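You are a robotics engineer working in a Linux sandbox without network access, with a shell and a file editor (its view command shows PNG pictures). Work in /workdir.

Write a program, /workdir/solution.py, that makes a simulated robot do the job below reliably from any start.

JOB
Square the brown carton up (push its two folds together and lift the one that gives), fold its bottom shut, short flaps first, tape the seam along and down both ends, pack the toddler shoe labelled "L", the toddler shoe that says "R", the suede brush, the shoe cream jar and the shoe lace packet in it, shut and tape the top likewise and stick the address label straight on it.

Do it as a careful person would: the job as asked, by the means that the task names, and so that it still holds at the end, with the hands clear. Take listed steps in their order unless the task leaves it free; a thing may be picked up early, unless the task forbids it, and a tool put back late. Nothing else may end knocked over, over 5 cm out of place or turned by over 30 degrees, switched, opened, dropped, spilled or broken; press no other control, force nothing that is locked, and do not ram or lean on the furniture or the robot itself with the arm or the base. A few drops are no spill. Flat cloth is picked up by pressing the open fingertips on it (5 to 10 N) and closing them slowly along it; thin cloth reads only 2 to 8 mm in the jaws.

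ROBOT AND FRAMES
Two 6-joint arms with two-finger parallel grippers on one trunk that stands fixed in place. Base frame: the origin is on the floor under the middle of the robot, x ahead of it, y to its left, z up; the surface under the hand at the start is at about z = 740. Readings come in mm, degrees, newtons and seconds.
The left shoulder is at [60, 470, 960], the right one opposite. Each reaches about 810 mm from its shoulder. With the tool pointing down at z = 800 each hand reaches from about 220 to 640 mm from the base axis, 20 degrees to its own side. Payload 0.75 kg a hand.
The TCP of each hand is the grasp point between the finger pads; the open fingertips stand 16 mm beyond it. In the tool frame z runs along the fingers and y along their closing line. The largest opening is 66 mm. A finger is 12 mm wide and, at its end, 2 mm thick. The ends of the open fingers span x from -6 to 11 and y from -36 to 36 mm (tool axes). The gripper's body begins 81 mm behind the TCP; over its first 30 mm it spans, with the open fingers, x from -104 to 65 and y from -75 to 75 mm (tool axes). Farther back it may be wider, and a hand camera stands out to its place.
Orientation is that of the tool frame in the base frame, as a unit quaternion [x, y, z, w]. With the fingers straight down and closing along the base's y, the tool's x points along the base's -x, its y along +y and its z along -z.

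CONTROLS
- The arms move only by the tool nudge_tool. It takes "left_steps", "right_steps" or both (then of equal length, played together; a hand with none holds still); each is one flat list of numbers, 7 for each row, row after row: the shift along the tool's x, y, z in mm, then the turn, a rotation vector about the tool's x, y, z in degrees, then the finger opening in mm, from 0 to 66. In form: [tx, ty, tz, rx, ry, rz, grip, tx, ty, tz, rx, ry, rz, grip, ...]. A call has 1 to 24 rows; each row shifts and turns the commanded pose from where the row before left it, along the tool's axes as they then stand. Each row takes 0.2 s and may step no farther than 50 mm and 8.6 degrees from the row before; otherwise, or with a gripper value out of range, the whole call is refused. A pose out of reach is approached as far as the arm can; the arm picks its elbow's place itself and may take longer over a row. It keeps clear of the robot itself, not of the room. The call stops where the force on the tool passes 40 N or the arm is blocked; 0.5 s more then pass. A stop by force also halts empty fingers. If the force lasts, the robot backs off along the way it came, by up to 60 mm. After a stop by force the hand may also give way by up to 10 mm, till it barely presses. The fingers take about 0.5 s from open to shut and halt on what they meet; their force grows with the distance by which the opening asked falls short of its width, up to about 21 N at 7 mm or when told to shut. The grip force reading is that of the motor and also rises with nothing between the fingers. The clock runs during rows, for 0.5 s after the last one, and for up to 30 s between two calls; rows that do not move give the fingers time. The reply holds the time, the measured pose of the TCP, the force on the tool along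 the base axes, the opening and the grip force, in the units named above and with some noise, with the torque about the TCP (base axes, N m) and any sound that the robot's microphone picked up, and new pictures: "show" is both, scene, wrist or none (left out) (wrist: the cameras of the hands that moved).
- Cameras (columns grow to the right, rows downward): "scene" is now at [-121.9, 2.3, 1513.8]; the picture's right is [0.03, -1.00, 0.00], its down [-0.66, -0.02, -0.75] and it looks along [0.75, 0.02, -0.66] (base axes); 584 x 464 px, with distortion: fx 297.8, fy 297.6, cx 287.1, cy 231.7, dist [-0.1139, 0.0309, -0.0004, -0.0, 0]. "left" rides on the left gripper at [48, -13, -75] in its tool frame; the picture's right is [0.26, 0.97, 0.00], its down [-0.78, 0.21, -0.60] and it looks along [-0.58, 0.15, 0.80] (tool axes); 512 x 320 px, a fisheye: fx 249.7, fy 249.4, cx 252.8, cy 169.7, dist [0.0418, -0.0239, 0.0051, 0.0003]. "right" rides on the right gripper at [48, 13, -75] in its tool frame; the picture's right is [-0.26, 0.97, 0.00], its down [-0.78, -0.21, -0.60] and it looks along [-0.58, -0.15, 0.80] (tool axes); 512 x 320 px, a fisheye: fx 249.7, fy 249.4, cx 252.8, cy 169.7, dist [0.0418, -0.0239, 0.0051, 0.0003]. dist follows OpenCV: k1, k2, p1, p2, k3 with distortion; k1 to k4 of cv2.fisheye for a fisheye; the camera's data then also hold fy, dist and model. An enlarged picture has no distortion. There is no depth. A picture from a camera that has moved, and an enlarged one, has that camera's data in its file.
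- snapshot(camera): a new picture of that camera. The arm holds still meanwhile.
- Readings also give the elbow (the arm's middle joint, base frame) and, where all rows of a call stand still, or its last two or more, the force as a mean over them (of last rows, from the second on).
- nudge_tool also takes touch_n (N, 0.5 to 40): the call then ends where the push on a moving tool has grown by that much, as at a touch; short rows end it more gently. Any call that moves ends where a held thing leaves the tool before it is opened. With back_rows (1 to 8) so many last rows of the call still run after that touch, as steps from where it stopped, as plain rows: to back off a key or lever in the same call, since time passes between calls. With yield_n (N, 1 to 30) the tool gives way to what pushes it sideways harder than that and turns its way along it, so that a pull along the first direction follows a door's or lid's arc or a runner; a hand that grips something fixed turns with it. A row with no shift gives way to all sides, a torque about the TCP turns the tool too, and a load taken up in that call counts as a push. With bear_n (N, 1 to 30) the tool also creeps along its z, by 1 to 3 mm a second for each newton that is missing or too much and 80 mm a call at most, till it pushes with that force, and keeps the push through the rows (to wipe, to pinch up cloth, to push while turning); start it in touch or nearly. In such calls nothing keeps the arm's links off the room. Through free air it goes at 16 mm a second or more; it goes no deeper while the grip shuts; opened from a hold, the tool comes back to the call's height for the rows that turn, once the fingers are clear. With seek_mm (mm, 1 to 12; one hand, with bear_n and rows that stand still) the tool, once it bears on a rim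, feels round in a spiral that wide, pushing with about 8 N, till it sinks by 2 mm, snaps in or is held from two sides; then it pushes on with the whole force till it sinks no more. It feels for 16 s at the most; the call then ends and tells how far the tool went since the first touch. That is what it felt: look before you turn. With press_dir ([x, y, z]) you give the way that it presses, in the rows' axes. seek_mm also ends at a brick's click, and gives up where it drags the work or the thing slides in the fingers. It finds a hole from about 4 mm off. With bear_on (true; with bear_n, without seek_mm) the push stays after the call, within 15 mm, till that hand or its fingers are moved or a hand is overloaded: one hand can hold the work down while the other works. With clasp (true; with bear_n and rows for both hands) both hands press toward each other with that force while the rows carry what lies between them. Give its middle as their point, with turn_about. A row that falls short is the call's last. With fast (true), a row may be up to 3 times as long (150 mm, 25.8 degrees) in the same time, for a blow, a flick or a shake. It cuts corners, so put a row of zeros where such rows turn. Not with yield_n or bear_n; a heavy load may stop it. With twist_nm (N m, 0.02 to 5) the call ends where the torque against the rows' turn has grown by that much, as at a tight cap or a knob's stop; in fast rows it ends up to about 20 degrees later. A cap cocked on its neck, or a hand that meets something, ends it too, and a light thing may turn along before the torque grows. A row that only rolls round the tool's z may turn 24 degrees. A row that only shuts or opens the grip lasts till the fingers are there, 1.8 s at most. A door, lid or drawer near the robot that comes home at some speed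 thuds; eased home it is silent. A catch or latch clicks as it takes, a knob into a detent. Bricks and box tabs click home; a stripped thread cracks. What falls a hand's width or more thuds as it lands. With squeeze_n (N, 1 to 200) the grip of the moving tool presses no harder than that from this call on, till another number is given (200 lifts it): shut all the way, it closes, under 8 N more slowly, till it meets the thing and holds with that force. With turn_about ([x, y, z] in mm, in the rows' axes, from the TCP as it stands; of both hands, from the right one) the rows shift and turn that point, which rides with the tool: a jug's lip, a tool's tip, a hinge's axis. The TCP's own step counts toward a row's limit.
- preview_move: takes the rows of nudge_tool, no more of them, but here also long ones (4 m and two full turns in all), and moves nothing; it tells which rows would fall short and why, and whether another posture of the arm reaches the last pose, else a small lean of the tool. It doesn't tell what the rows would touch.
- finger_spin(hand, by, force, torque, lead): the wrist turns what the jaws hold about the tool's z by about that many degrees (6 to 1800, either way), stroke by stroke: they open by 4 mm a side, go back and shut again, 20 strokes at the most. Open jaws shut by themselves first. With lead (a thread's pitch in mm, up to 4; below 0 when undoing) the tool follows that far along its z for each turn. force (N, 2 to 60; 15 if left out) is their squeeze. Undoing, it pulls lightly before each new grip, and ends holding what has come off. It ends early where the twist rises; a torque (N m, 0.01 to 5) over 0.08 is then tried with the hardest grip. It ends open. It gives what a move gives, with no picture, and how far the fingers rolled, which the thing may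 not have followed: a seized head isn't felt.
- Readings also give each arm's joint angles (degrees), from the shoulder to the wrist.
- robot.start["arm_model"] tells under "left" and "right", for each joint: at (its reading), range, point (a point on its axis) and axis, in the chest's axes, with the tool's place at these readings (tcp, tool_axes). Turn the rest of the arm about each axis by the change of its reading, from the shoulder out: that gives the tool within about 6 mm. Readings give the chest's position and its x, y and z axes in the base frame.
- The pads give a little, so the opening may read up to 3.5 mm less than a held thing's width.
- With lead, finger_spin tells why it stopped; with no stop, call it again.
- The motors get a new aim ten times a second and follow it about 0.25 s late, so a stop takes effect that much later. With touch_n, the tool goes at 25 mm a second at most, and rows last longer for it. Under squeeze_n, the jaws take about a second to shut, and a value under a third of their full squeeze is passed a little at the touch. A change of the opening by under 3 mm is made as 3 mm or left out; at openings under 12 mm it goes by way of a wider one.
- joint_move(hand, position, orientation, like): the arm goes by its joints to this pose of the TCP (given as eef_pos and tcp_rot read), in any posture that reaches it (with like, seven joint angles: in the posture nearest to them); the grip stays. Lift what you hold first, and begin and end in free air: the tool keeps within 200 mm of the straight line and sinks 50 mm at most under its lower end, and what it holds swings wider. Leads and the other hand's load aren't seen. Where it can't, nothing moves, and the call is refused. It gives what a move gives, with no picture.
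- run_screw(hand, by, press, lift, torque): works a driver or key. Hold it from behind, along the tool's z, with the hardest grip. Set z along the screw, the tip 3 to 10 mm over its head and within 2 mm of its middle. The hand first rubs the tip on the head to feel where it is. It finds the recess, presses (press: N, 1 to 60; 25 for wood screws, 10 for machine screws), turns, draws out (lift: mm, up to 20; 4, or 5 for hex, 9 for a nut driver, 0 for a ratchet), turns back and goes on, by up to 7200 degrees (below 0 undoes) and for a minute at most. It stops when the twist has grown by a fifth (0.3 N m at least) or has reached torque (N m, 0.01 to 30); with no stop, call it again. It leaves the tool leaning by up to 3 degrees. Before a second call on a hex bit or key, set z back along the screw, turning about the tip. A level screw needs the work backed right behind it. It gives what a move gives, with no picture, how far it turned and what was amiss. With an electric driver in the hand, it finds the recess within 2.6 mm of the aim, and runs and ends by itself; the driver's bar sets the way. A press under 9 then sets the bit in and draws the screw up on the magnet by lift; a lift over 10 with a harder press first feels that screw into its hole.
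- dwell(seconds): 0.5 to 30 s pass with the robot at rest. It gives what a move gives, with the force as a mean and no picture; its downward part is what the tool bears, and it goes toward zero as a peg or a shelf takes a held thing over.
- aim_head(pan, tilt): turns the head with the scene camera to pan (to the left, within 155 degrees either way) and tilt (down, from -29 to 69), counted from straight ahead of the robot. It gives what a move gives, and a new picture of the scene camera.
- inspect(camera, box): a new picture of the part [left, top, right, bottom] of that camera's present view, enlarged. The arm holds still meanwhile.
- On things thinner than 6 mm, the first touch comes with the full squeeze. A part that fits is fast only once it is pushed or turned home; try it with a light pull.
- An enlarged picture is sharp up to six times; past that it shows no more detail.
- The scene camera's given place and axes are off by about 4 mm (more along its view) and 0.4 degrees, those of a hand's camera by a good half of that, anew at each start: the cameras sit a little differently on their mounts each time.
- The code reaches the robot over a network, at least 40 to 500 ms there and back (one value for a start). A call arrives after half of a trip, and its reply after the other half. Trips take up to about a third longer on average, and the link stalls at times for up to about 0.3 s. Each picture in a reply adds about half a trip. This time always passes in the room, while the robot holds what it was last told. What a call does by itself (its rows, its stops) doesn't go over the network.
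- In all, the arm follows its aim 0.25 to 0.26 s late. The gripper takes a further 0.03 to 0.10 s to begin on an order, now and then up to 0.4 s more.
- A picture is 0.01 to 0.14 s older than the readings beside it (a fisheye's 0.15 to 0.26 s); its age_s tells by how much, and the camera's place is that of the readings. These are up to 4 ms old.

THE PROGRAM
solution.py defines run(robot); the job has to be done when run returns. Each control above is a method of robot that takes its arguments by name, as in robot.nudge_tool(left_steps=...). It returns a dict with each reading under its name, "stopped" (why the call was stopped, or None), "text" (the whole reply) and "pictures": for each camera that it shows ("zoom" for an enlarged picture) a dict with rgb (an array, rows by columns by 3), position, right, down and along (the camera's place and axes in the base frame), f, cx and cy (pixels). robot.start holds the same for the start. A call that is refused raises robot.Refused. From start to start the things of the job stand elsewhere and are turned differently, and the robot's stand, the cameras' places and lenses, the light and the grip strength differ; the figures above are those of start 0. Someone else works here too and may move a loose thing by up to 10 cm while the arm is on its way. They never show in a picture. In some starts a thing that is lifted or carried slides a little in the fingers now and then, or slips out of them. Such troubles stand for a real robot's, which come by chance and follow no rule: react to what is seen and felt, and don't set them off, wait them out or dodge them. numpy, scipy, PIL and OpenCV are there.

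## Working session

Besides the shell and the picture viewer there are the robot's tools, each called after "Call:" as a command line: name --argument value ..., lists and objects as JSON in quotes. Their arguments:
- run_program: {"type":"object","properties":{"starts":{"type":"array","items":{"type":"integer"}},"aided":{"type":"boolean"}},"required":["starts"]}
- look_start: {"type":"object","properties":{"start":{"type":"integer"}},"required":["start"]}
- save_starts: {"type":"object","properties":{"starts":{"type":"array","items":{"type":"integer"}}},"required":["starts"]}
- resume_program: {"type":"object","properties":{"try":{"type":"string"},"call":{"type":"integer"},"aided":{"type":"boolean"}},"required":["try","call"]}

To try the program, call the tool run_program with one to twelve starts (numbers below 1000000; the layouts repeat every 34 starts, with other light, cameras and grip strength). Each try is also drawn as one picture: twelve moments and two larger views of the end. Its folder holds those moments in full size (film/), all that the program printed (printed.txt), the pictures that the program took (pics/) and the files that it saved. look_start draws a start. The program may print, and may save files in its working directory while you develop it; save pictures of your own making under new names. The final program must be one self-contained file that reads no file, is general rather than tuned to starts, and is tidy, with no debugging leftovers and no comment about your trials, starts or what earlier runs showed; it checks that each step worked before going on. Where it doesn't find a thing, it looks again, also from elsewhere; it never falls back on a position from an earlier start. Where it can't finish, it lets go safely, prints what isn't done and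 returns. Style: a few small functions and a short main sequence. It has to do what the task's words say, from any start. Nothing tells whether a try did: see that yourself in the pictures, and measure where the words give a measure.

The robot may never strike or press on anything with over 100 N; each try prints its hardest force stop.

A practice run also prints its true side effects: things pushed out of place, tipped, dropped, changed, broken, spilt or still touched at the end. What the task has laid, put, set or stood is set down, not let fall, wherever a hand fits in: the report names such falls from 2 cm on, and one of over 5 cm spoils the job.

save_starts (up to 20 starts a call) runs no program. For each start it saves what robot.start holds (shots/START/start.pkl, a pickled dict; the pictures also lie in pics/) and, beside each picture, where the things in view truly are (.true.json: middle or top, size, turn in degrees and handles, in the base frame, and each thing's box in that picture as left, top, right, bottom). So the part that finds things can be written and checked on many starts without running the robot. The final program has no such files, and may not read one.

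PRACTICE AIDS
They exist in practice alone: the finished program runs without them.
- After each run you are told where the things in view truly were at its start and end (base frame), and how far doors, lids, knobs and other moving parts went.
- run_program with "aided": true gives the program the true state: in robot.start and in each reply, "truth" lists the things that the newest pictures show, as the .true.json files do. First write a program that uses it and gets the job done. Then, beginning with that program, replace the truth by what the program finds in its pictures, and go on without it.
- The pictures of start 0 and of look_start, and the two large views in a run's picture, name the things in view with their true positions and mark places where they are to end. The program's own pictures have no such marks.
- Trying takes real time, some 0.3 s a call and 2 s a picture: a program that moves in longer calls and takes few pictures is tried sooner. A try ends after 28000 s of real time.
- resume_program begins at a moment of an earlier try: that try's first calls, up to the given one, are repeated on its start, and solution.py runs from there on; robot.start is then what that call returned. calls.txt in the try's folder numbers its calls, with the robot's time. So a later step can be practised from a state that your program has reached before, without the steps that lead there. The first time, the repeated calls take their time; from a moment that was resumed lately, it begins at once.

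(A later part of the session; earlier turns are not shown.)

```bash
cd /workdir && ls && wc -l src/*.py && cat src/g_fold.py
```

```text
P
dev
pics
runs
shots
solution.py
src
start0
tools
v
  244 src/a_kin.py
  233 src/b_rig.py
  116 src/c_view.py
  121 src/d_cal.py
  106 src/e_things.py
  122 src/f_carton.py
  112 src/f_track.py
  240 src/g_fold.py
  198 src/h_tape.py
  237 src/i_pack.py
   78 src/j_plan.py
  252 src/k_main.py
 2059 total


# ---------------------------------------------------------------- squaring the carton and standing it up

def both(poses):
    return {hand: poses(side) for hand, side in SIDE.items()}


def on_flat(flat, side, h):
    tip = at(flat, (0, 180 * side - 85, 11 + h))
    return point(tip, bearing(tip - shoulder(side)), 80)


def slide_flat(rig, flat, goal):
    """Draws the flat carton over the table under two fingertips."""
    way = densely([flat, goal], 2 + int(gap(flat, goal) / 30))
    for hand, side in SIDE.items():
        rig.go(hand, [on_flat(flat, side, 70)] + [on_flat(f, side, 0) for f in way], grip=0)
    unmoved(rig)
    rig.move(**both(lambda s: on_flat(flat, s, 15)))
    rig.settle(*SIDE)
    rig.move(speed=45, rest=1, **{hand: [arm.pushing(on_flat(f, arm.side, 0), -5 * UP) for f in way] for hand, arm in rig.arms.items()})
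    rig.move(**both(lambda s: on_flat(goal, s, 90)))


def at_left_fold(flat, a, out=0):
    """The left fingertips against the fold, and then up the wall and leaning back as it is raised by a."""
    share = np.interp(a, (44, 84), (0, 1))
    return flat @ point((-10, 121 + out - 30 * share * cos(a) + 2 * share, 30 * share), -90, 66 - 18 * share, -90)


def at_right_fold(flat, a, out=0):
    """The open right hand with its lower fingertip on the fold, the wall raised by a."""
    tip = (-10, -118 - 170 * cos(a) - 5.5 * sin(a) - out, max(168 * sin(a) - 4, 3))
    return flat @ point(tip, 90 - 40 * sin(a), 74 - 19 * sin(a), 90 - 40 * sin(a)) @ move_by(y=30)


def on_tube(flat, h=0):
    return flat @ point((0, 20, 177 + h), -60, 64)


def lift_fold(rig, flat, force):
    """Pushes the two folds together and lifts the right one; the right hand ends astride the corner, pressing the tube down.

    The fingertips keep close to the table, for the carton only gives if they meet its lower layer."""
    left, right, inward, flat = rig.left, rig.right, flat[:3, 1], flat @ move_by(y=4)
    angles = [0, 4, 8, 12, 16] + list(range(24, 89, 8)) + [90]
    rig.go('left', [raised(at_left_fold(flat, 0), 80)] + [at_left_fold(flat, a) for a in angles], grip=0)
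    rig.go('right', [raised(at_right_fold(flat, 0, 13), 80)] + [at_right_fold(flat, a) for a in angles], grip=60)
    unmoved(rig)
    rig.move(left=raised(at_left_fold(flat, 0), 15), right=raised(at_right_fold(flat, 0, 13), 15))
    rig.settle(*SIDE)
    rig.move(left=raised(at_left_fold(flat, 0), -3), right=at_right_fold(flat, 0, 13), speed=35, rest=1)
    table = left.tcp[2, 3] - left.aim[2, 3] - 3.5
    rig.move(right=at_right_fold(flat, 0, -7), speed=25, rest=1)
    squeeze = inward * np.interp(angles, (10, 24, 48), (force, 7, 1.5))[:, None]
    stop = [left.pushing(raised(at_left_fold(flat, a), table), -f) for a, f in zip(angles, squeeze)]
    arc = [right.pushing(at_right_fold(flat, a), f) for a, f in zip(angles, squeeze)]
    apart = lambda: size(at(left.tcp, (0, 0, 16)) - at(right.tcp, (0, -30, 16)))
    rig.move(left=stop[0], right=arc[0], speed=25)
    flat_span = apart()
    rig.move(left=stop[1:7], right=arc[1:7], speed=35)
    if apart() > flat_span - 4.5:
        rig.move(left=stop[6::-1] + [at_left_fold(flat, 0)], right=arc[6::-1] + [at_right_fold(flat, 0, 13)], speed=50)
        raise Trouble('the folds do not give')
    rig.move(left=stop[7:], right=arc[7:], speed=70)
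    astride = raised(at_right_fold(flat, 90), -8)
    rig.move(right=[astride, right.pushing(astride, -12 * UP, (0, 30, 16))], speed=30, rest=1)
    rig.move(left=[at_left_fold(flat, 90, 20), raised(at_left_fold(flat, 90, 70), 120)])


def take_over(rig, flat):
    """The left hand presses the tube down and frees the right one."""
    rig.go('left', [on_tube(flat, 70), on_tube(flat)], grip=0)
    rig.move(left=on_tube(flat, 14))
    rig.settle('left')
    rig.move(left=rig.left.pushing(on_tube(flat), -16 * UP), speed=30, rest=1)
    rig.move(right=[raised(at_right_fold(flat, 90, 12), 10), raised(at_right_fold(flat, 90, 110), 40)], speed=80)


def lying_short(flat, side):
    """The way of a fingertip that folds a short bottom flap of the lying tube."""
    def finger(a):
        tip = on_flap(90 * side, a, np.interp(a, (30, 105), (66, 60)), side * np.interp(a, (15, 85), (-10, 25)), 6)
        return flat @ point(at(LYING, tip), -side * np.interp(a, (0, 105), (80, 56)), np.interp(a, (15, 85), (28, 17)), -30 * side)
    return [shifted(finger(-15), flat[:3, 1] * 40 * side + UP * 50)] + [finger(a) for a in range(-15, 106, 10)]


def fold_lying(rig, flat, hand):
    way = lying_short(flat, SIDE[hand])
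    rig.go(hand, way, grip=0)
    rig.move(**{hand: way[1]})
    rig.settle(hand)
    rig.move(speed=55, rest=8, **{hand: way[2:]})
    rig.move(**{hand: [way[8], way[4], way[2], shifted(way[2], flat[:3, 1] * 60 * SIDE[hand] + UP * 140)]})


PINCH = point((86.75, -20, 95), -90, 65)


def raising(flat, goal):
    """The carton's poses from lying to standing on its top flaps, a little over the goal."""
    way = []
    for s in np.linspace(0, 1, 13):
        tipped = blend(flat, goal, s ** 1.5) @ turn(LEFT, -90 * max(0, 1 - 1.2 * s))
        lowest = at(tipped, shell((-88.5, -123, -ON_FLAPS), (88.5, 123, 0), 999))[:, 2].min()
        way.append(raised(tipped, TABLE + min(200 * s, 20) - lowest))
    return way


def before_flap(flat):
    pinch = flat @ LYING @ PINCH
    return [raised(back(pinch, 72), 70), raised(back(pinch, 72), 5), raised(back(pinch, 58), 5)]


def stand_up(rig, flat, goal):
    """Pinches the upper long flap and stands the tube on its top flaps, bottom up."""
    way = [t @ PINCH for t in raising(flat, goal)]
    rig.park('right')
    rig.go('left', before_flap(flat) + way, grip=40)
    unmoved(rig)
    rig.move(left=before_flap(flat))
    rig.settle('left')
    rig.move(left=way[0])
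    rig.settle('left')
    expect(1 < rig.jaws('left', 0) < 8, 'the long flap is not in the fingers')
    rig.move(left=way[1:], speed=100)
    rig.settle('left')
    rig.move(left=raised(goal, -4) @ PINCH, speed=40, rest=2)
    rig.jaws('left', 30)
    rig.move(left=[back(rig.left.aim, 80), shifted(back(rig.left.aim, 80), vec(0, 150, 30))])


# ---------------------------------------------------------------- shutting the flaps that point up

def on_short(work, side, a):
    """The right fingertip on the far short flap, the left one on the near flap."""
    tip = on_flap(NEAR if side > 0 else FAR, a, np.interp(a, (60, 120), (66, 58)), -40 * side)
    lean = (-60, np.interp(a, (35, 110), (45, 58)), -90) if side > 0 else (-10, np.interp(a, (35, 110), (56, 68)))
    return work @ point(tip, *lean)


def sink_shorts(rig, work, start):
    """Folds both short flaps at once, so that the carton stays put, and well past level, so that they spring back less."""
    angles = np.linspace(start - 18, 124, 14)
    for hand, side in SIDE.items():
        rig.go(hand, [raised(back(on_short(work, side, angles[0]), 30), 20)] + [on_short(work, side, a) for a in angles], grip=0)
    unmoved(rig)
    rig.move(**both(lambda s: on_short(work, s, angles[0])))
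    rig.settle(*SIDE)
    rig.move(speed=50, rest=15, **both(lambda s: [on_short(work, s, a) for a in angles]))
    rig.move(speed=90, **both(lambda s: [back(on_short(work, s, 100), 25), back(on_short(work, s, 60), 60)]))
    rig.move(**both(lambda s: shifted(rig.arms['left' if s > 0 else 'right'].aim, 110 * s * work[:3, 0] + 20 * UP)))


def wedge(work, s, h, lean=0):
    return work @ move_by(-15, s, 47 + h) @ turn(AHEAD, -lean) @ point((0, 0, 0), 180, 75)


def on_long_edge(work, side, a, press=14):
    """A finger's flank on the edge of a long flap."""
    tip = on_flap(90 - 90 * side, a, 86.4, 82 if side < 0 else 45, 2) + UP * (8 - press)
    lean = (25, np.interp(a, (15, 55, 95), (10, 24, 40))) if side < 0 else (190, np.interp(a, (15, 90), (10, 22)), 180)
    return back(work @ point(tip, *lean), -20)


def fold_right_long(rig, work):
    """The left hand's open fingers hold both short flaps down till the right long flap is over them."""
    edge = lambda a, press=14: on_long_edge(work, -1, a, press)
    way = [wedge(work, 90, 150, 30), wedge(work, 10, 60, 14), wedge(work, 0, 15)]
    rig.go('right', [raised(back(edge(0), 90), 50), edge(0, -15)] + [edge(a) for a in range(0, 96, 10)], grip=0)
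    rig.go('left', way + [wedge(work, 0, -35)], grip=66)
    unmoved(rig)
    rig.move(left=way)
    rig.settle('left')
    rig.move(left=wedge(work, 0, -34), speed=35)
    rig.move(right=edge(0, -15))
    rig.settle('right')
    rig.move(right=[edge(a) for a in (0, 5, 10, 15, 22, 30, 38, 45)], speed=35)
    rig.jaws('left', 20)
    rig.move(left=way[::-1] + [shifted(way[0], work[:3, 0] * 200)])
    rig.move(right=[edge(a) for a in range(55, 96, 10)], speed=45, rest=5)
    rig.move(right=[edge(70, -10), edge(50, -30), edge(50, -55)])


def fold_left_long(rig, work):
    """Folds the left long flap down beside the right one; the left hand stays on both."""
    hold = lambda a, h=0: work @ point(on_flap(180, a, 58, 45) + UP * h, 25, 45)
    edge = lambda a, press=14: on_long_edge(work, 1, a, press)
    rig.go('left', [raised(back(edge(0), 90), 50), edge(0, -15)] + [edge(a) for a in range(0, 91, 10)], grip=0)
    rig.go('right', [hold(40, 45), hold(90, -10)], grip=0)
    unmoved(rig)
    rig.move(left=edge(0, -15), right=hold(40, 15))
    rig.settle(*SIDE)
    rig.move(right=[hold(a) for a in range(40, 91, 10)] + [hold(90, -10)], speed=45)
    rig.move(left=[edge(a) for a in (0, 5, 10, 15, 22, 30, 38, 45, 60, 75, 90)], speed=35, rest=1)
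    away = back(raised(rig.right.aim, 40), 60)
    rig.move(right=[away, shifted(away, vec(-20, -120, 20))])


def turned(work, goal, a):
    """The line between the two hands, on the way of turning the carton over."""
    middle = blend(work, pose((*goal[:2, 3], work[2, 3]), goal[:3, :3]), np.interp(a, (20, 140), (0, 1)))
    return raised(middle, np.interp(a, (0, 12, 40, 140, 168, 180), (0, 45, 72, 72, 30, -9)) - 28)


def clasp(line, side, a=0, out=0):
    """A hand against a long wall, the left one rolled by a."""
    if side < 0:
        return line @ point((-88.5 - out, 0, 12), 0, 28)
    return line @ turn(AHEAD, a) @ point((88.5 + out, 0, 0), 180, np.interp(a, (0, 90, 180), (17, 0, -13)), 180)


def carry(rig, way):
    """Clasps the carton between the open left hand and the right fingertips, and takes it along the way: (line, roll)."""
    hands = lambda n, out, h=0: both(lambda s: raised(clasp(way[n][0], s, way[n][1], out), h))
    for hand, side in SIDE.items():
        path = [hands(0, 50, 130)[hand], hands(0, 25)[hand]] + [clasp(line, side, a) for line, a in way]
        rig.go(hand, path, grip=66 * (side > 0))
    unmoved(rig)
    rig.move(**hands(0, 20))
    rig.settle(*SIDE)
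    rig.move(speed=25, rest=1, **hands(0, -12))
    rig.move(speed=70, spin=30, **both(lambda s: [clasp(line, s, a, -12) for line, a in way[1:-1]]))
    rig.move(speed=30, rest=1, **hands(-1, -12))
    rig.move(speed=40, **hands(-1, 25, 4))
    rig.move(**hands(-1, 60, 180))


def turning(work, goal):
    """The left hand rolls the carton over, against the right fingertips as a pivot."""
    way = [(turned(work, goal, a), a) for a in (0, 4, 8, 12, *range(20, 165, 10), 168, 174, 180)]
    return way + [(raised(way[-1][0], -20), 180)]


def moving(work, goal):
    """The left hand is rolled over for the upright carton, so that it clears the table."""
    h, roll = (-5, 0) if work[2, 3] > TABLE + 2 * UPRIGHT else (28, 180)
    way = [raised(t, 16) for t in densely([work, goal], 2 + int(gap(work, goal) / 25))]
    return [(raised(t, h), roll) for t in [work] + way + [raised(goal, -6)]]
```

```bash
cd /workdir && sed -n '/^def lift_fold/,/^def fold_lying/p' runs/087_start63/solution.py; grep -n "FOLD_HIGH" runs/087_start63/solution.py; sed -n '/^def at_left_fold/,/^def lift_fold/p' runs/087_start63/solution.py
```

```text
def lift_fold(rig, flat, force):
    """Pushes the two folds together and lifts the right one; the right hand ends astride the corner, pressing the tube down.

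    The left fingertips stand on the table, for the carton only gives if they meet its lower layer."""
    left, right, inward, flat = rig.left, rig.right, flat[:3, 1], flat @ move_by(y=4)
    angles = [0, 4, 8, 12, 16] + list(range(24, 89, 8)) + [90]
    rig.go('left', [raised(at_left_fold(flat, 0), 80)] + [at_left_fold(flat, a) for a in angles], grip=0)
    rig.go('right', [raised(at_right_fold(flat, 0, 13), 80)] + [at_right_fold(flat, a) for a in angles], grip=60)
    unmoved(rig)
    on_table = lambda h: {'left': raised(at_left_fold(flat, 0), h), 'right': raised(at_right_fold(flat, 0, 13), h - FOLD_HIGH)}
    rig.move(**on_table(15))
    rig.settle(*SIDE)
    rig.move(speed=35, rest=1, **on_table(-3))
    felt = {arm: arm.tcp[2, 3] - arm.aim[2, 3] - 3.5 for arm in (left, right)}
    rig.move(right=raised(at_right_fold(flat, 0, 13), felt[right]), speed=35)
    rig.settle('right')
    rig.move(right=raised(at_right_fold(flat, 0, -7), felt[right]), speed=25, rest=1)
    squeeze = inward * np.interp(angles, (10, 24, 48), (force, 7, 1.5))[:, None]
    stop = [left.pushing(raised(at_left_fold(flat, a), felt[left]), -f) for a, f in zip(angles, squeeze)]
    arc = [right.pushing(raised(at_right_fold(flat, a), felt[right] * cos(a)), f) for a, f in zip(angles, squeeze)]
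    apart = lambda: size(at(left.tcp, (0, 0, 16)) - at(right.tcp, (0, -30, 16)))
    rig.move(left=stop[0], right=arc[0], speed=25)
    flat_span = apart()
    rig.move(left=stop[1:7], right=arc[1:7], speed=35)
    if apart() > flat_span - 4.5:
        rig.move(left=stop[6::-1] + [at_left_fold(flat, 0)], right=arc[6::-1] + [at_right_fold(flat, 0, 13)], speed=50)
        raise Trouble('the folds do not give')
    rig.move(left=stop[7:], right=arc[7:], speed=70)
    astride = raised(at_right_fold(flat, 90), -8)
    rig.move(right=[astride, right.pushing(astride, -12 * UP, (0, 30, 16))], speed=30, rest=1)
    rig.move(left=[at_left_fold(flat, 90, 20), raised(at_left_fold(flat, 90, 70), 120)])


def take_over(rig, flat):
    """The left hand presses the tube down and frees the right one."""
    rig.go('left', [on_tube(flat, 70), on_tube(flat)], grip=0)
    rig.move(left=on_tube(flat, 14))
    rig.settle('left')
    rig.move(left=rig.left.pushing(on_tube(flat), -16 * UP), speed=30, rest=1)
    rig.move(right=[raised(at_right_fold(flat, 90, 12), 10), raised(at_right_fold(flat, 90, 110), 40)], speed=80)


def lying_short(flat, side):
    """The way of a fingertip that folds a short bottom flap of the lying tube."""
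    def finger(a):
        tip = on_flap(90 * side, a, np.interp(a, (30, 105), (66, 60)), side * np.interp(a, (15, 85), (-10, 25)), 6)
        return flat @ point(at(LYING, tip), -side * np.interp(a, (0, 105), (80, 56)), np.interp(a, (15, 85), (28, 17)), -30 * side)
    return [shifted(finger(-15), flat[:3, 1] * 40 * side + UP * 50)] + [finger(a) for a in range(-15, 106, 10)]


def fold_lying(rig, flat, hand):
1059:FOLD_HIGH = 5
1091:    tip = (-10, -118 - 170 * cos(a) - 5.5 * sin(a) - out, max(168 * sin(a) - 4, FOLD_HIGH))
1108:    on_table = lambda h: {'left': raised(at_left_fold(flat, 0), h), 'right': raised(at_right_fold(flat, 0, 13), h - FOLD_HIGH)}
def at_left_fold(flat, a, out=0):
    """The left fingertips against the fold, and then up the wall and leaning back as it is raised by a."""
    share = np.interp(a, (44, 84), (0, 1))
    return flat @ point((-10, 121 + out - 30 * share * cos(a) + 2 * share, 30 * share), -90, 66 - 18 * share, -90)


def at_right_fold(flat, a, out=0):
    """The open right hand with its lower fingertip on the fold, the wall raised by a."""
    tip = (-10, -118 - 170 * cos(a) - 5.5 * sin(a) - out, max(168 * sin(a) - 4, FOLD_HIGH))
    return flat @ point(tip, 90 - 40 * sin(a), 74 - 19 * sin(a), 90 - 40 * sin(a)) @ move_by(y=30)


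def on_tube(flat, h=0):
    return flat @ point((0, 20, 177 + h), -60, 64)


def lift_fold(rig, flat, force):
```

```bash
cd /workdir && cat src/a_kin.py src/b_rig.py
```

```text
"""Squares a flat carton up, shuts and tapes its bottom, packs it, shuts and tapes its top and labels it.

Lengths are in mm and angles in degrees; a pose is a 4 x 4 matrix in the base frame.
"""
from contextlib import contextmanager, suppress
from copy import copy
from functools import cache
from itertools import dropwhile, product

import cv2
import numpy as np
from scipy.ndimage import map_coordinates
from scipy.spatial.transform import Rotation


class Trouble(Exception):
    """A step did not go as it should."""


def expect(holds, otherwise):
    if not holds:
        raise Trouble(otherwise)


@contextmanager
def or_else(undo):
    """Undoes a step that meets trouble, as far as that can be done."""
    try:
        yield
    except Trouble:
        for _ in range(3):
            with suppress(Trouble):
                undo()
                break
        raise


# ---------------------------------------------------------------- geometry

TABLE = 740.0
AHEAD, LEFT, UP = np.eye(3)


def vec(*a):
    return np.array(a, float)


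def size(v):
    return float(np.linalg.norm(v))


def sin(degrees):
    return np.sin(np.radians(degrees))


def cos(degrees):
    return np.cos(np.radians(degrees))


def wrap(degrees, period=360):
    return (degrees + period / 2) % period - period / 2


def bearing(v):
    return np.degrees(np.arctan2(v[1], v[0]))


def from_rotvec(v):
    return cv2.Rodrigues(np.radians(np.asarray(v, float)))[0]


def rotvec(m):
    return Rotation.from_matrix(m).as_rotvec(degrees=True)


def pose(p=(0, 0, 0), r=None):
    t = np.eye(4)
    t[:3, 3] = p
    if r is not None:
        t[:3, :3] = r
    return t


def move_by(x=0, y=0, z=0):
    return pose((x, y, z))


def turn(axis, degrees):
    return pose(r=from_rotvec(axis * degrees))


def spot(x, y, yaw, height=0):
    return pose((x, y, TABLE + height)) @ turn(UP, yaw)


def yaw_of(t):
    return bearing(t[:3, 0])


def inv(t):
    return pose(-t[:3, :3].T @ t[:3, 3], t[:3, :3].T)


def at(t, p):
    return np.asarray(p, float) @ t[:3, :3].T + t[:3, 3]


def shifted(t, d):
    return pose(t[:3, 3] + d, t[:3, :3])


def raised(t, d):
    return shifted(t, UP * d)


def back(t, d):
    return t @ move_by(z=-d)


def gap(a, b):
    return size(a[:3, 3] - b[:3, 3])


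def twist(a, b):
    return rotvec(a[:3, :3].T @ b[:3, :3])


def blend(a, b, s):
    return pose(a[:3, 3] + s * (b[:3, 3] - a[:3, 3]), a[:3, :3] @ from_rotvec(s * twist(a, b)))


def densely(poses, n=3):
    return [blend(a, b, s) for a, b in zip(poses, poses[1:]) for s in np.arange(n) / n] + [poses[-1]]


def point(tip, az, el, roll=0):
    """The TCP pose with the fingertips at tip, pointing to azimuth az and el below the level.

    At roll 0 the fingers close level and the hand camera is underneath."""
    return back(pose(tip) @ turn(UP, az) @ turn(LEFT, el + 90) @ turn(UP, roll), 16)


def box(frame, low, high):
    low, high = vec(*low), vec(*high)
    return frame @ pose((low + high) / 2), abs(high - low) / 2


def shell(low, high, step=28):
    """Points on the faces of a box."""
    grid = [np.linspace(a, b, 2 + int(abs(b - a) / step)) for a, b in zip(low, high)]
    points = np.array(list(product(*grid)))
    return points[((points == low) | (points == high)).any(1)]


def distance(points, boxes):
    """The least distance of any of the points from any of the boxes, below zero inside one."""
    frames, halves = map(np.array, zip(*boxes))
    d = np.abs((points - frames[:, None, :3, 3]) @ frames[:, :3, :3]) - halves[:, None]
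    return float((np.linalg.norm(np.maximum(d, 0), axis=2) + np.minimum(d.max(2), 0)).min())


# ---------------------------------------------------------------- the arms' build

SIDE = {'left': 1, 'right': -1}
UPPER, FORE, HAND, BEND = 305.9, 300.0, 200.0, 11.31
LIMITS = np.array([[-175, -104, 2, -175, -105, -175], [175, 70, 178, 175, 126, 175]], float)
GRIPPER = [((-22, -75, -108), (22, 75, -81)), ((20, -26, -100), (65, 26, -70)), ((-105, -23, -150), (-20, 23, -98)),
           ((-30, -32, -225), (30, 32, -108))]
GRIPPER_POINTS = np.vstack([shell(*part) for part in GRIPPER])
STAND = box(pose(), (-300, -620, 800), (195, 620, 833))
FIXTURES = [STAND, box(pose(), (-300, -2000, 600), (2000, 2000, TABLE)), box(pose(), (-280, -60, 800), (-90, 60, 1600))]


def finger_points(side, width):
    return np.vstack([np.linspace((6 * x, side * (width / 2 + 2 * y), 16), (22 * x, side * (width / 2 + 28 * y), -65), 6)
                      for x in (-1, 1) for y in (0, 1)])


@cache
def hand_points(width):
    return np.vstack([GRIPPER_POINTS, finger_points(1, width), finger_points(-1, width)])


def shoulder(side):
    return vec(60, 470 * side, 960)


def arm_frames(side, q):
    """The frames after each joint, and the TCP last."""
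    links = [pose(shoulder(side)), pose(), move_by(UPPER * sin(BEND), 0, UPPER * cos(BEND)), pose(), move_by(z=FORE), pose()]
    frames, t = [], pose()
    for link, axis, angle in zip(links, (-side * UP, LEFT, LEFT, -side * UP, LEFT, -side * UP), q):
        t = t @ link @ turn(axis, angle)
        frames.append(t)
    return frames + [t @ move_by(z=HAND)]


def torques(side, frames, where, force):
    """What a force at that place in the tool frame does to each joint, in N m."""
    hinges = [-side * f[:3, 2] if i in (0, 3, 5) else f[:3, 1] for i, f in enumerate(frames[:6])]
    return (hinges * np.cross([at(frames[6], where) - f[:3, 3] for f in frames[:6]], force)).sum(1) / 1000


def arm_boxes(side, q, width=66):
    f = arm_frames(side, q)
    fingers = [((-12, -width / 2 - 12, -25), (12, width / 2 + 12, 16)), ((-22, -width / 2 - 28, -81), (22, width / 2 + 28, -25))]
    return [box(f[0], (-110, -80, -130), (80, 80, 40)), box(f[1], (-30, -35, 0), (85, 35, 320)),
            box(f[2], (-35, -45, -30), (35, 45, FORE))] + [box(f[6], *part) for part in GRIPPER + fingers]


def postures(side, t):
    """The joint angles (elbow up, wrist either way) that give the TCP pose t."""
    w = t[:3, 3] - HAND * t[:3, 2] - shoulder(side)
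    d = size(w)
    if not 100 < d < UPPER + FORE - 0.5:
        return []
    q1 = -side * bearing(w)
    q2 = bearing((w[2], size(w[:2]))) - np.degrees(np.arccos((UPPER ** 2 + d * d - FORE ** 2) / (2 * UPPER * d))) - BEND
    q3 = BEND + np.degrees(np.arccos((d * d - UPPER ** 2 - FORE ** 2) / (2 * UPPER * FORE)))
    m = (turn(UP, -side * q1) @ turn(LEFT, q2 + q3)).T @ t
    q5 = np.degrees(np.arccos(np.clip(m[2, 2], -1, 1)))
    return [vec(q1, q2, q3, -side * bearing(s * m[:2, 2]), s * q5, -side * bearing((-s * m[2, 0], s * m[2, 1]))) for s in (1, -1)]


def nearest(qs, near):
    return min((near + wrap(q - near) for q in qs), key=lambda q: np.abs(q - near).sum())


def joint_room(q):
    return float(np.min(np.minimum(q - LIMITS[0], LIMITS[1] - q)))


def tracks(side, path):
    """For each wrist posture: the least room to a limit or a singular posture along the path, and its joint angles."""
    choices = [postures(side, t) for t in path]
    found = []
    for track in np.unwrap(choices, axis=0, period=360).transpose(1, 0, 2) if all(choices) else []:
        jump = np.abs(np.diff(track, axis=0, prepend=track[:1])).max()
        found.append((min(joint_room(track), track[:, 2].min() - 35, np.abs(track[:, 4]).min() - 5, 90 - jump), track))
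    return found


def room(side, path):
    return max((r for r, _ in tracks(side, path)), default=-99)


# ---------------------------------------------------------------- moving the arms

class Arm:
    """One arm: what it reads, what it was told, and how its true pose differs from the reading."""

    def __init__(self, hand, reply):
        self.hand, self.side = hand, SIDE[hand]
        self.zero, self.shift, self.mount = np.zeros(6), np.zeros(3), pose()
        self.drag, self.trim = np.zeros(6), np.zeros(6)
        self.grip, self.burden, self.cargo = 66.0, np.zeros(4), np.zeros((0, 3))
        self.read(reply)
        self.rebase()

    def read(self, reply):
        self.raw = pose(reply[self.hand + '_eef_pos'], Rotation.from_quat(reply[self.hand + '_tcp_rot']).as_matrix())
        self.joints = np.delete(reply[self.hand + '_joint angles'], 2)
        self.width = reply[self.hand + '_gripper_width']

    def rebase(self):
        self.sent, self.aim, self.q = self.raw, self.tcp, self.joints.copy()

    def error(self, q):
        """What turns a pose as read at the joint angles q into the true one."""
        return shifted(arm_frames(self.side, q + self.zero)[-1], self.shift) @ inv(arm_frames(self.side, q)[-1])

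    @property
    def tcp(self):
        return self.error(self.joints) @ self.raw

    def solve(self, t):
        qs = [q - self.zero for q in postures(self.side, shifted(t, -self.shift))]
        if not qs or joint_room(nearest(qs, self.q)) < 0:
            raise Trouble(f'a place is out of reach of the {self.hand} arm')
        return nearest(qs, self.q)

    def whirls(self, t):
        """Whether the step to t turns a joint too far for one row, as it does near a straight wrist."""
        return np.abs(self.solve(t) - self.q).max() > 16 and gap(self.aim, t) + size(twist(self.aim, t)) > 0.5

    def lead(self, t):
        """The pose to ask for so that the soft joints, with their friction and load, come to rest at t."""
        q = self.solve(t)
        self.drag = np.clip(self.drag + (q - self.q) / 0.4, -1, 1)
        self.trim = self.trim * np.exp(-np.abs(q - self.q).max() / 15)
        self.q, self.aim = q, t
        f = arm_frames(self.side, q)
        held = torques(self.side, f, self.burden[:3], -UP * self.burden[3])
        load = held[1] + sum(m * size(f[i][:2, 3] - f[0][:2, 3]) for i, m in ((2, 0.0085), (4, 0.0060), (6, 0.0045)))
        friction = vec(0.13, 0.58 + 0.09 * load, 0.42 + 0.15 * held[2], 0.05, 0.3, 0.15)
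        sag = vec(0, 0.28 + 0.18 * load, 0.25, 0, 0.05, 0) + held * vec(0, 0.06, 0.25, 1.2, 1.1, 5.5)
        return arm_frames(self.side, q - sag + friction * self.drag + self.trim)[-1]

    def pushing(self, t, force, where=(0, 0, 16)):
        """The pose to aim at so that the hand, held up at t, pushes with that force."""
        q = self.solve(t) + self.zero
        give = torques(self.side, arm_frames(self.side, q), where, force) * vec(0.3, 0.15, 0.2, 0.8, 0.6, 3.5)
        return shifted(arm_frames(self.side, q + give)[-1], self.shift)

    def rows_to(self, goal, n):
        rows = []
        for k in range(n, 0, -1):
            step = blend(self.sent, goal, 1 / k)
            rows.append([*(inv(self.sent) @ step)[:3, 3], *twist(self.sent, step), self.grip])
            self.sent = step
        return np.round(rows, 4).tolist()

    def clearance(self, q, blocks):
        f = arm_frames(self.side, q + self.zero)
        hand = at(f[6], np.vstack([hand_points(self.grip), self.cargo]))
        forearm = np.linspace(f[2][:3, 3], f[4][:3, 3], 7)
        return min(distance(hand, blocks + arm_boxes(self.side, q)[:2]), distance(forearm, blocks) - 45)


def route(arm, goal, blocks):
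    """Joint angles to pass through, in straight lines of joint space, so that the arm keeps clear of the blocks."""
    reach = vec(9, 9, 7, 3, 4, 2)
    span = lambda a, b: size((a - b) * reach)
    ends = [(q, arm.clearance(q, blocks) - 4) for q in (arm.joints, goal)]

    def free(a, b):
        way = np.linspace(a, b, 2 + int(span(a, b) / 25))
        way = np.random.default_rng(0).permutation(way)
        return all(arm.clearance(q, blocks) > min(35, *(c + 0.12 * span(q, e) for e, c in ends)) for q in way)

    if free(arm.joints, goal):
        return [goal]
    rng, trees = np.random.default_rng(1), ([[arm.joints]], [[goal]])
    for n in range(600):
        via = arm.joints + rng.uniform() * (goal - arm.joints) + rng.normal(0, 60 + n, 6) / reach
        via = np.clip(via, LIMITS[0] + vec(12, 12, 43, 12, 12, 12), LIMITS[1] - vec(12, 12, 40, 12, 12, 12))
        ways = [min(tree, key=lambda way: span(way[-1], via)) + [via] for tree in trees]
        joined = [free(*way[-2:]) for way in ways]
        if all(joined):
            return ways[0][1:] + ways[1][-2::-1]
        for tree, way, ok in zip(trees, ways, joined):
            tree += [way] * ok
    raise Trouble(f'the {arm.hand} arm finds no free way')


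class Rig:
    """The robot, with what is known of the things on the table."""

    def __init__(self, robot):
        self.robot = robot
        self.arms = {hand: Arm(hand, robot.start) for hand in SIDE}
        self.left, self.right = self.arms.values()
        self.head_mount, self.overview, self.heard = pose(), None, ''
        self.blocks, self.places, self.packed = {}, {}, []
        self.carton = self.leaflet = self.work = self.gun_home = self.hold = self.holder = self.labelling = None
        self.fails = 0

    @contextmanager
    def without(self, name):
        """Leaves that thing out of what is in the way."""
        kept = self.blocks.pop(name, [])
        try:
            yield
        finally:
            self.blocks.setdefault(name, kept)

    def call(self, control, **args):
        try:
            reply = getattr(self.robot, control)(**args)
        except self.robot.Refused as refusal:
            raise Trouble(f'{control} was refused: {refusal}')
        if 'left_eef_pos' in reply:
            for arm in self.arms.values():
                arm.read(reply)
        self.heard += str(reply.get('heard') or '')
        if reply.get('stopped'):
            for arm in self.arms.values():
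                arm.rebase()
            raise Trouble(reply['stopped'])
        return reply

    def move(self, speed=150, spin=40, grip=None, rest=0, touch=None, **paths):
        """Leads one hand or both through poses; grip is one opening or one for each hand."""
        paths = {self.arms[hand]: [p] if isinstance(p, np.ndarray) else p for hand, p in paths.items()}
        for arm in paths if grip is not None else []:
            arm.grip = grip[arm.hand] if isinstance(grip, dict) else grip
        steps = [[arm.aim for arm in paths]]
        for k in range(max(map(len, paths.values()))):
            legs = [(a, p[min(k, len(p) - 1)]) for a, p in zip(steps[-1], paths.values())]
            n = 1 + int(max(max(gap(a, b) / min(speed / 5, 35), size(twist(a, b)) / min(spin / 5, 6.5)) for a, b in legs) - 1e-6)
            steps += [[blend(a, b, (i + 1) / n) for a, b in legs] for i in range(n)]
        rows, steps = {arm.hand + '_steps': [] for arm in paths}, steps[1:] + steps[-1:] * rest
        try:
            while steps:
                if any(arm.whirls(t) for arm, t in zip(paths, steps[0])):
                    steps.insert(0, [blend(arm.aim, t, 0.5) for arm, t in zip(paths, steps[0])])
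                    continue
                goals = {arm: arm.lead(t) for arm, t in zip(paths, steps.pop(0))}
                n = 1 + int(max(max(gap(arm.sent, t) / 48, size(twist(arm.sent, t)) / 8.4) for arm, t in goals.items()))
                for arm, t in goals.items():
                    rows[arm.hand + '_steps'] += arm.rows_to(t, n)
        except Trouble:
            for arm in paths:
                self.swing(arm.hand, arm.joints)
            raise
        for k in range(0, len(next(iter(rows.values()))), 24):
            self.call('nudge_tool', **{name: sum(r[k:k + 24], []) for name, r in rows.items()}, **{'touch_n': touch} if touch else {})

    def settle(self, *hands, tries=2):
        """Takes out what is left between aim and pose in free air."""
        for _ in range(tries):
            off = [arm for arm in map(self.arms.get, hands) if gap(arm.tcp, arm.aim) > 1.5]
            for arm in off:
                arm.trim = arm.trim + np.clip(0.9 * (arm.q - arm.solve(arm.tcp)), -2, 2)
            if off:
                self.move(rest=1, **{arm.hand: arm.aim for arm in off})

    def jaws(self, hand, width):
        self.move(grip=width, rest=2, **{hand: self.arms[hand].aim})
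        return self.arms[hand].width

    def swing(self, hand, q):
        arm = self.arms[hand]
        arm.q, arm.trim, arm.drag = q, np.zeros(6), np.sign(np.round(q - arm.joints))
        arm.sent = arm.lead(shifted(arm_frames(arm.side, q + arm.zero)[-1], arm.shift))
        self.call('joint_move', hand=hand, position=arm.sent[:3, 3].tolist(), like=np.insert(q, 2, 0).tolist(),
                  orientation=Rotation.from_matrix(arm.sent[:3, :3]).as_quat().tolist())

    def obstacles(self, hand):
        other = self.right if hand == 'left' else self.left
        return FIXTURES + sum(self.blocks.values(), []) + arm_boxes(other.side, other.joints + other.zero, other.width)

    def go(self, hand, path, grip=None):
        """Takes the hand round all that is known to the start of the path, in the posture that suits the whole path."""
        arm = self.arms[hand]
        found = [(r, track[0] - arm.zero, track) for r, track in tracks(arm.side, [shifted(t, -arm.shift) for t in path])]
        if not found:
            raise Trouble(f'a place is out of reach of the {hand} arm')
        _, goal, _ = min(found, key=lambda f: np.abs(f[1] - arm.joints).max() + np.abs(f[2][:, 3]).mean() + 30 * max(0, 12 - f[0]))
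        start = arm.joints
        for via in route(arm, goal, self.obstacles(hand)):
            for q in straight_parts(arm.side, start, via):
                self.swing(hand, q)
            start = via
        if grip is not None:
            arm.grip = grip

    def park(self, *hands):
        for hand in hands:
            self.go(hand, [point((300, 490 * SIDE[hand], 1060), 0, 80)])

    def snap(self, hand):
        arm = self.arms[hand]
        view = View(self.call('nudge_tool', show='wrist', **{hand + '_steps': [0] * 6 + [arm.grip]})['pictures'][hand])
        view.pose = arm.error(arm.joints) @ view.given @ arm.mount
        hide_fingers(view, arm.side, arm.width)
        return view

    def zoom(self, centre, half):
        """The scene camera's view of what lies within half of centre."""
        high, wide = self.overview.rgb.shape[:2]
        reach = min(half * self.overview.f[1] / size(centre - self.overview.pose[:3, 3]), high / 2 - 1) * vec(wide / high, 1)
        middle = np.clip(self.overview.project(centre)[0], reach, (wide, high) - reach)
        view = View(self.call('inspect', camera='scene', box=[int(v) for v in (*middle - reach, *middle + reach)])['pictures']['zoom'])
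        view.pose = view.given @ self.head_mount
        for arm in self.arms.values():
            for frame, half in arm_boxes(arm.side, arm.joints + arm.zero, arm.width):
                view.hide(at(frame, shell(-half - 4, half + 4, 999)))
        return view


def straight_parts(side, a, b):
    """Splits a joint move till the tool keeps near the straight line of each part, as joint_move demands."""
    way = np.array([arm_frames(side, q)[-1][:3, 3] for q in np.linspace(a, b, 7)])
    if np.linalg.norm(way - np.linspace(way[0], way[-1], 7), axis=1).max() < 150 and way[:, 2].min() > way[[0, -1], 2].min() - 30:
        return [b]
    return straight_parts(side, a, (a + b) / 2) + straight_parts(side, (a + b) / 2, b)
```

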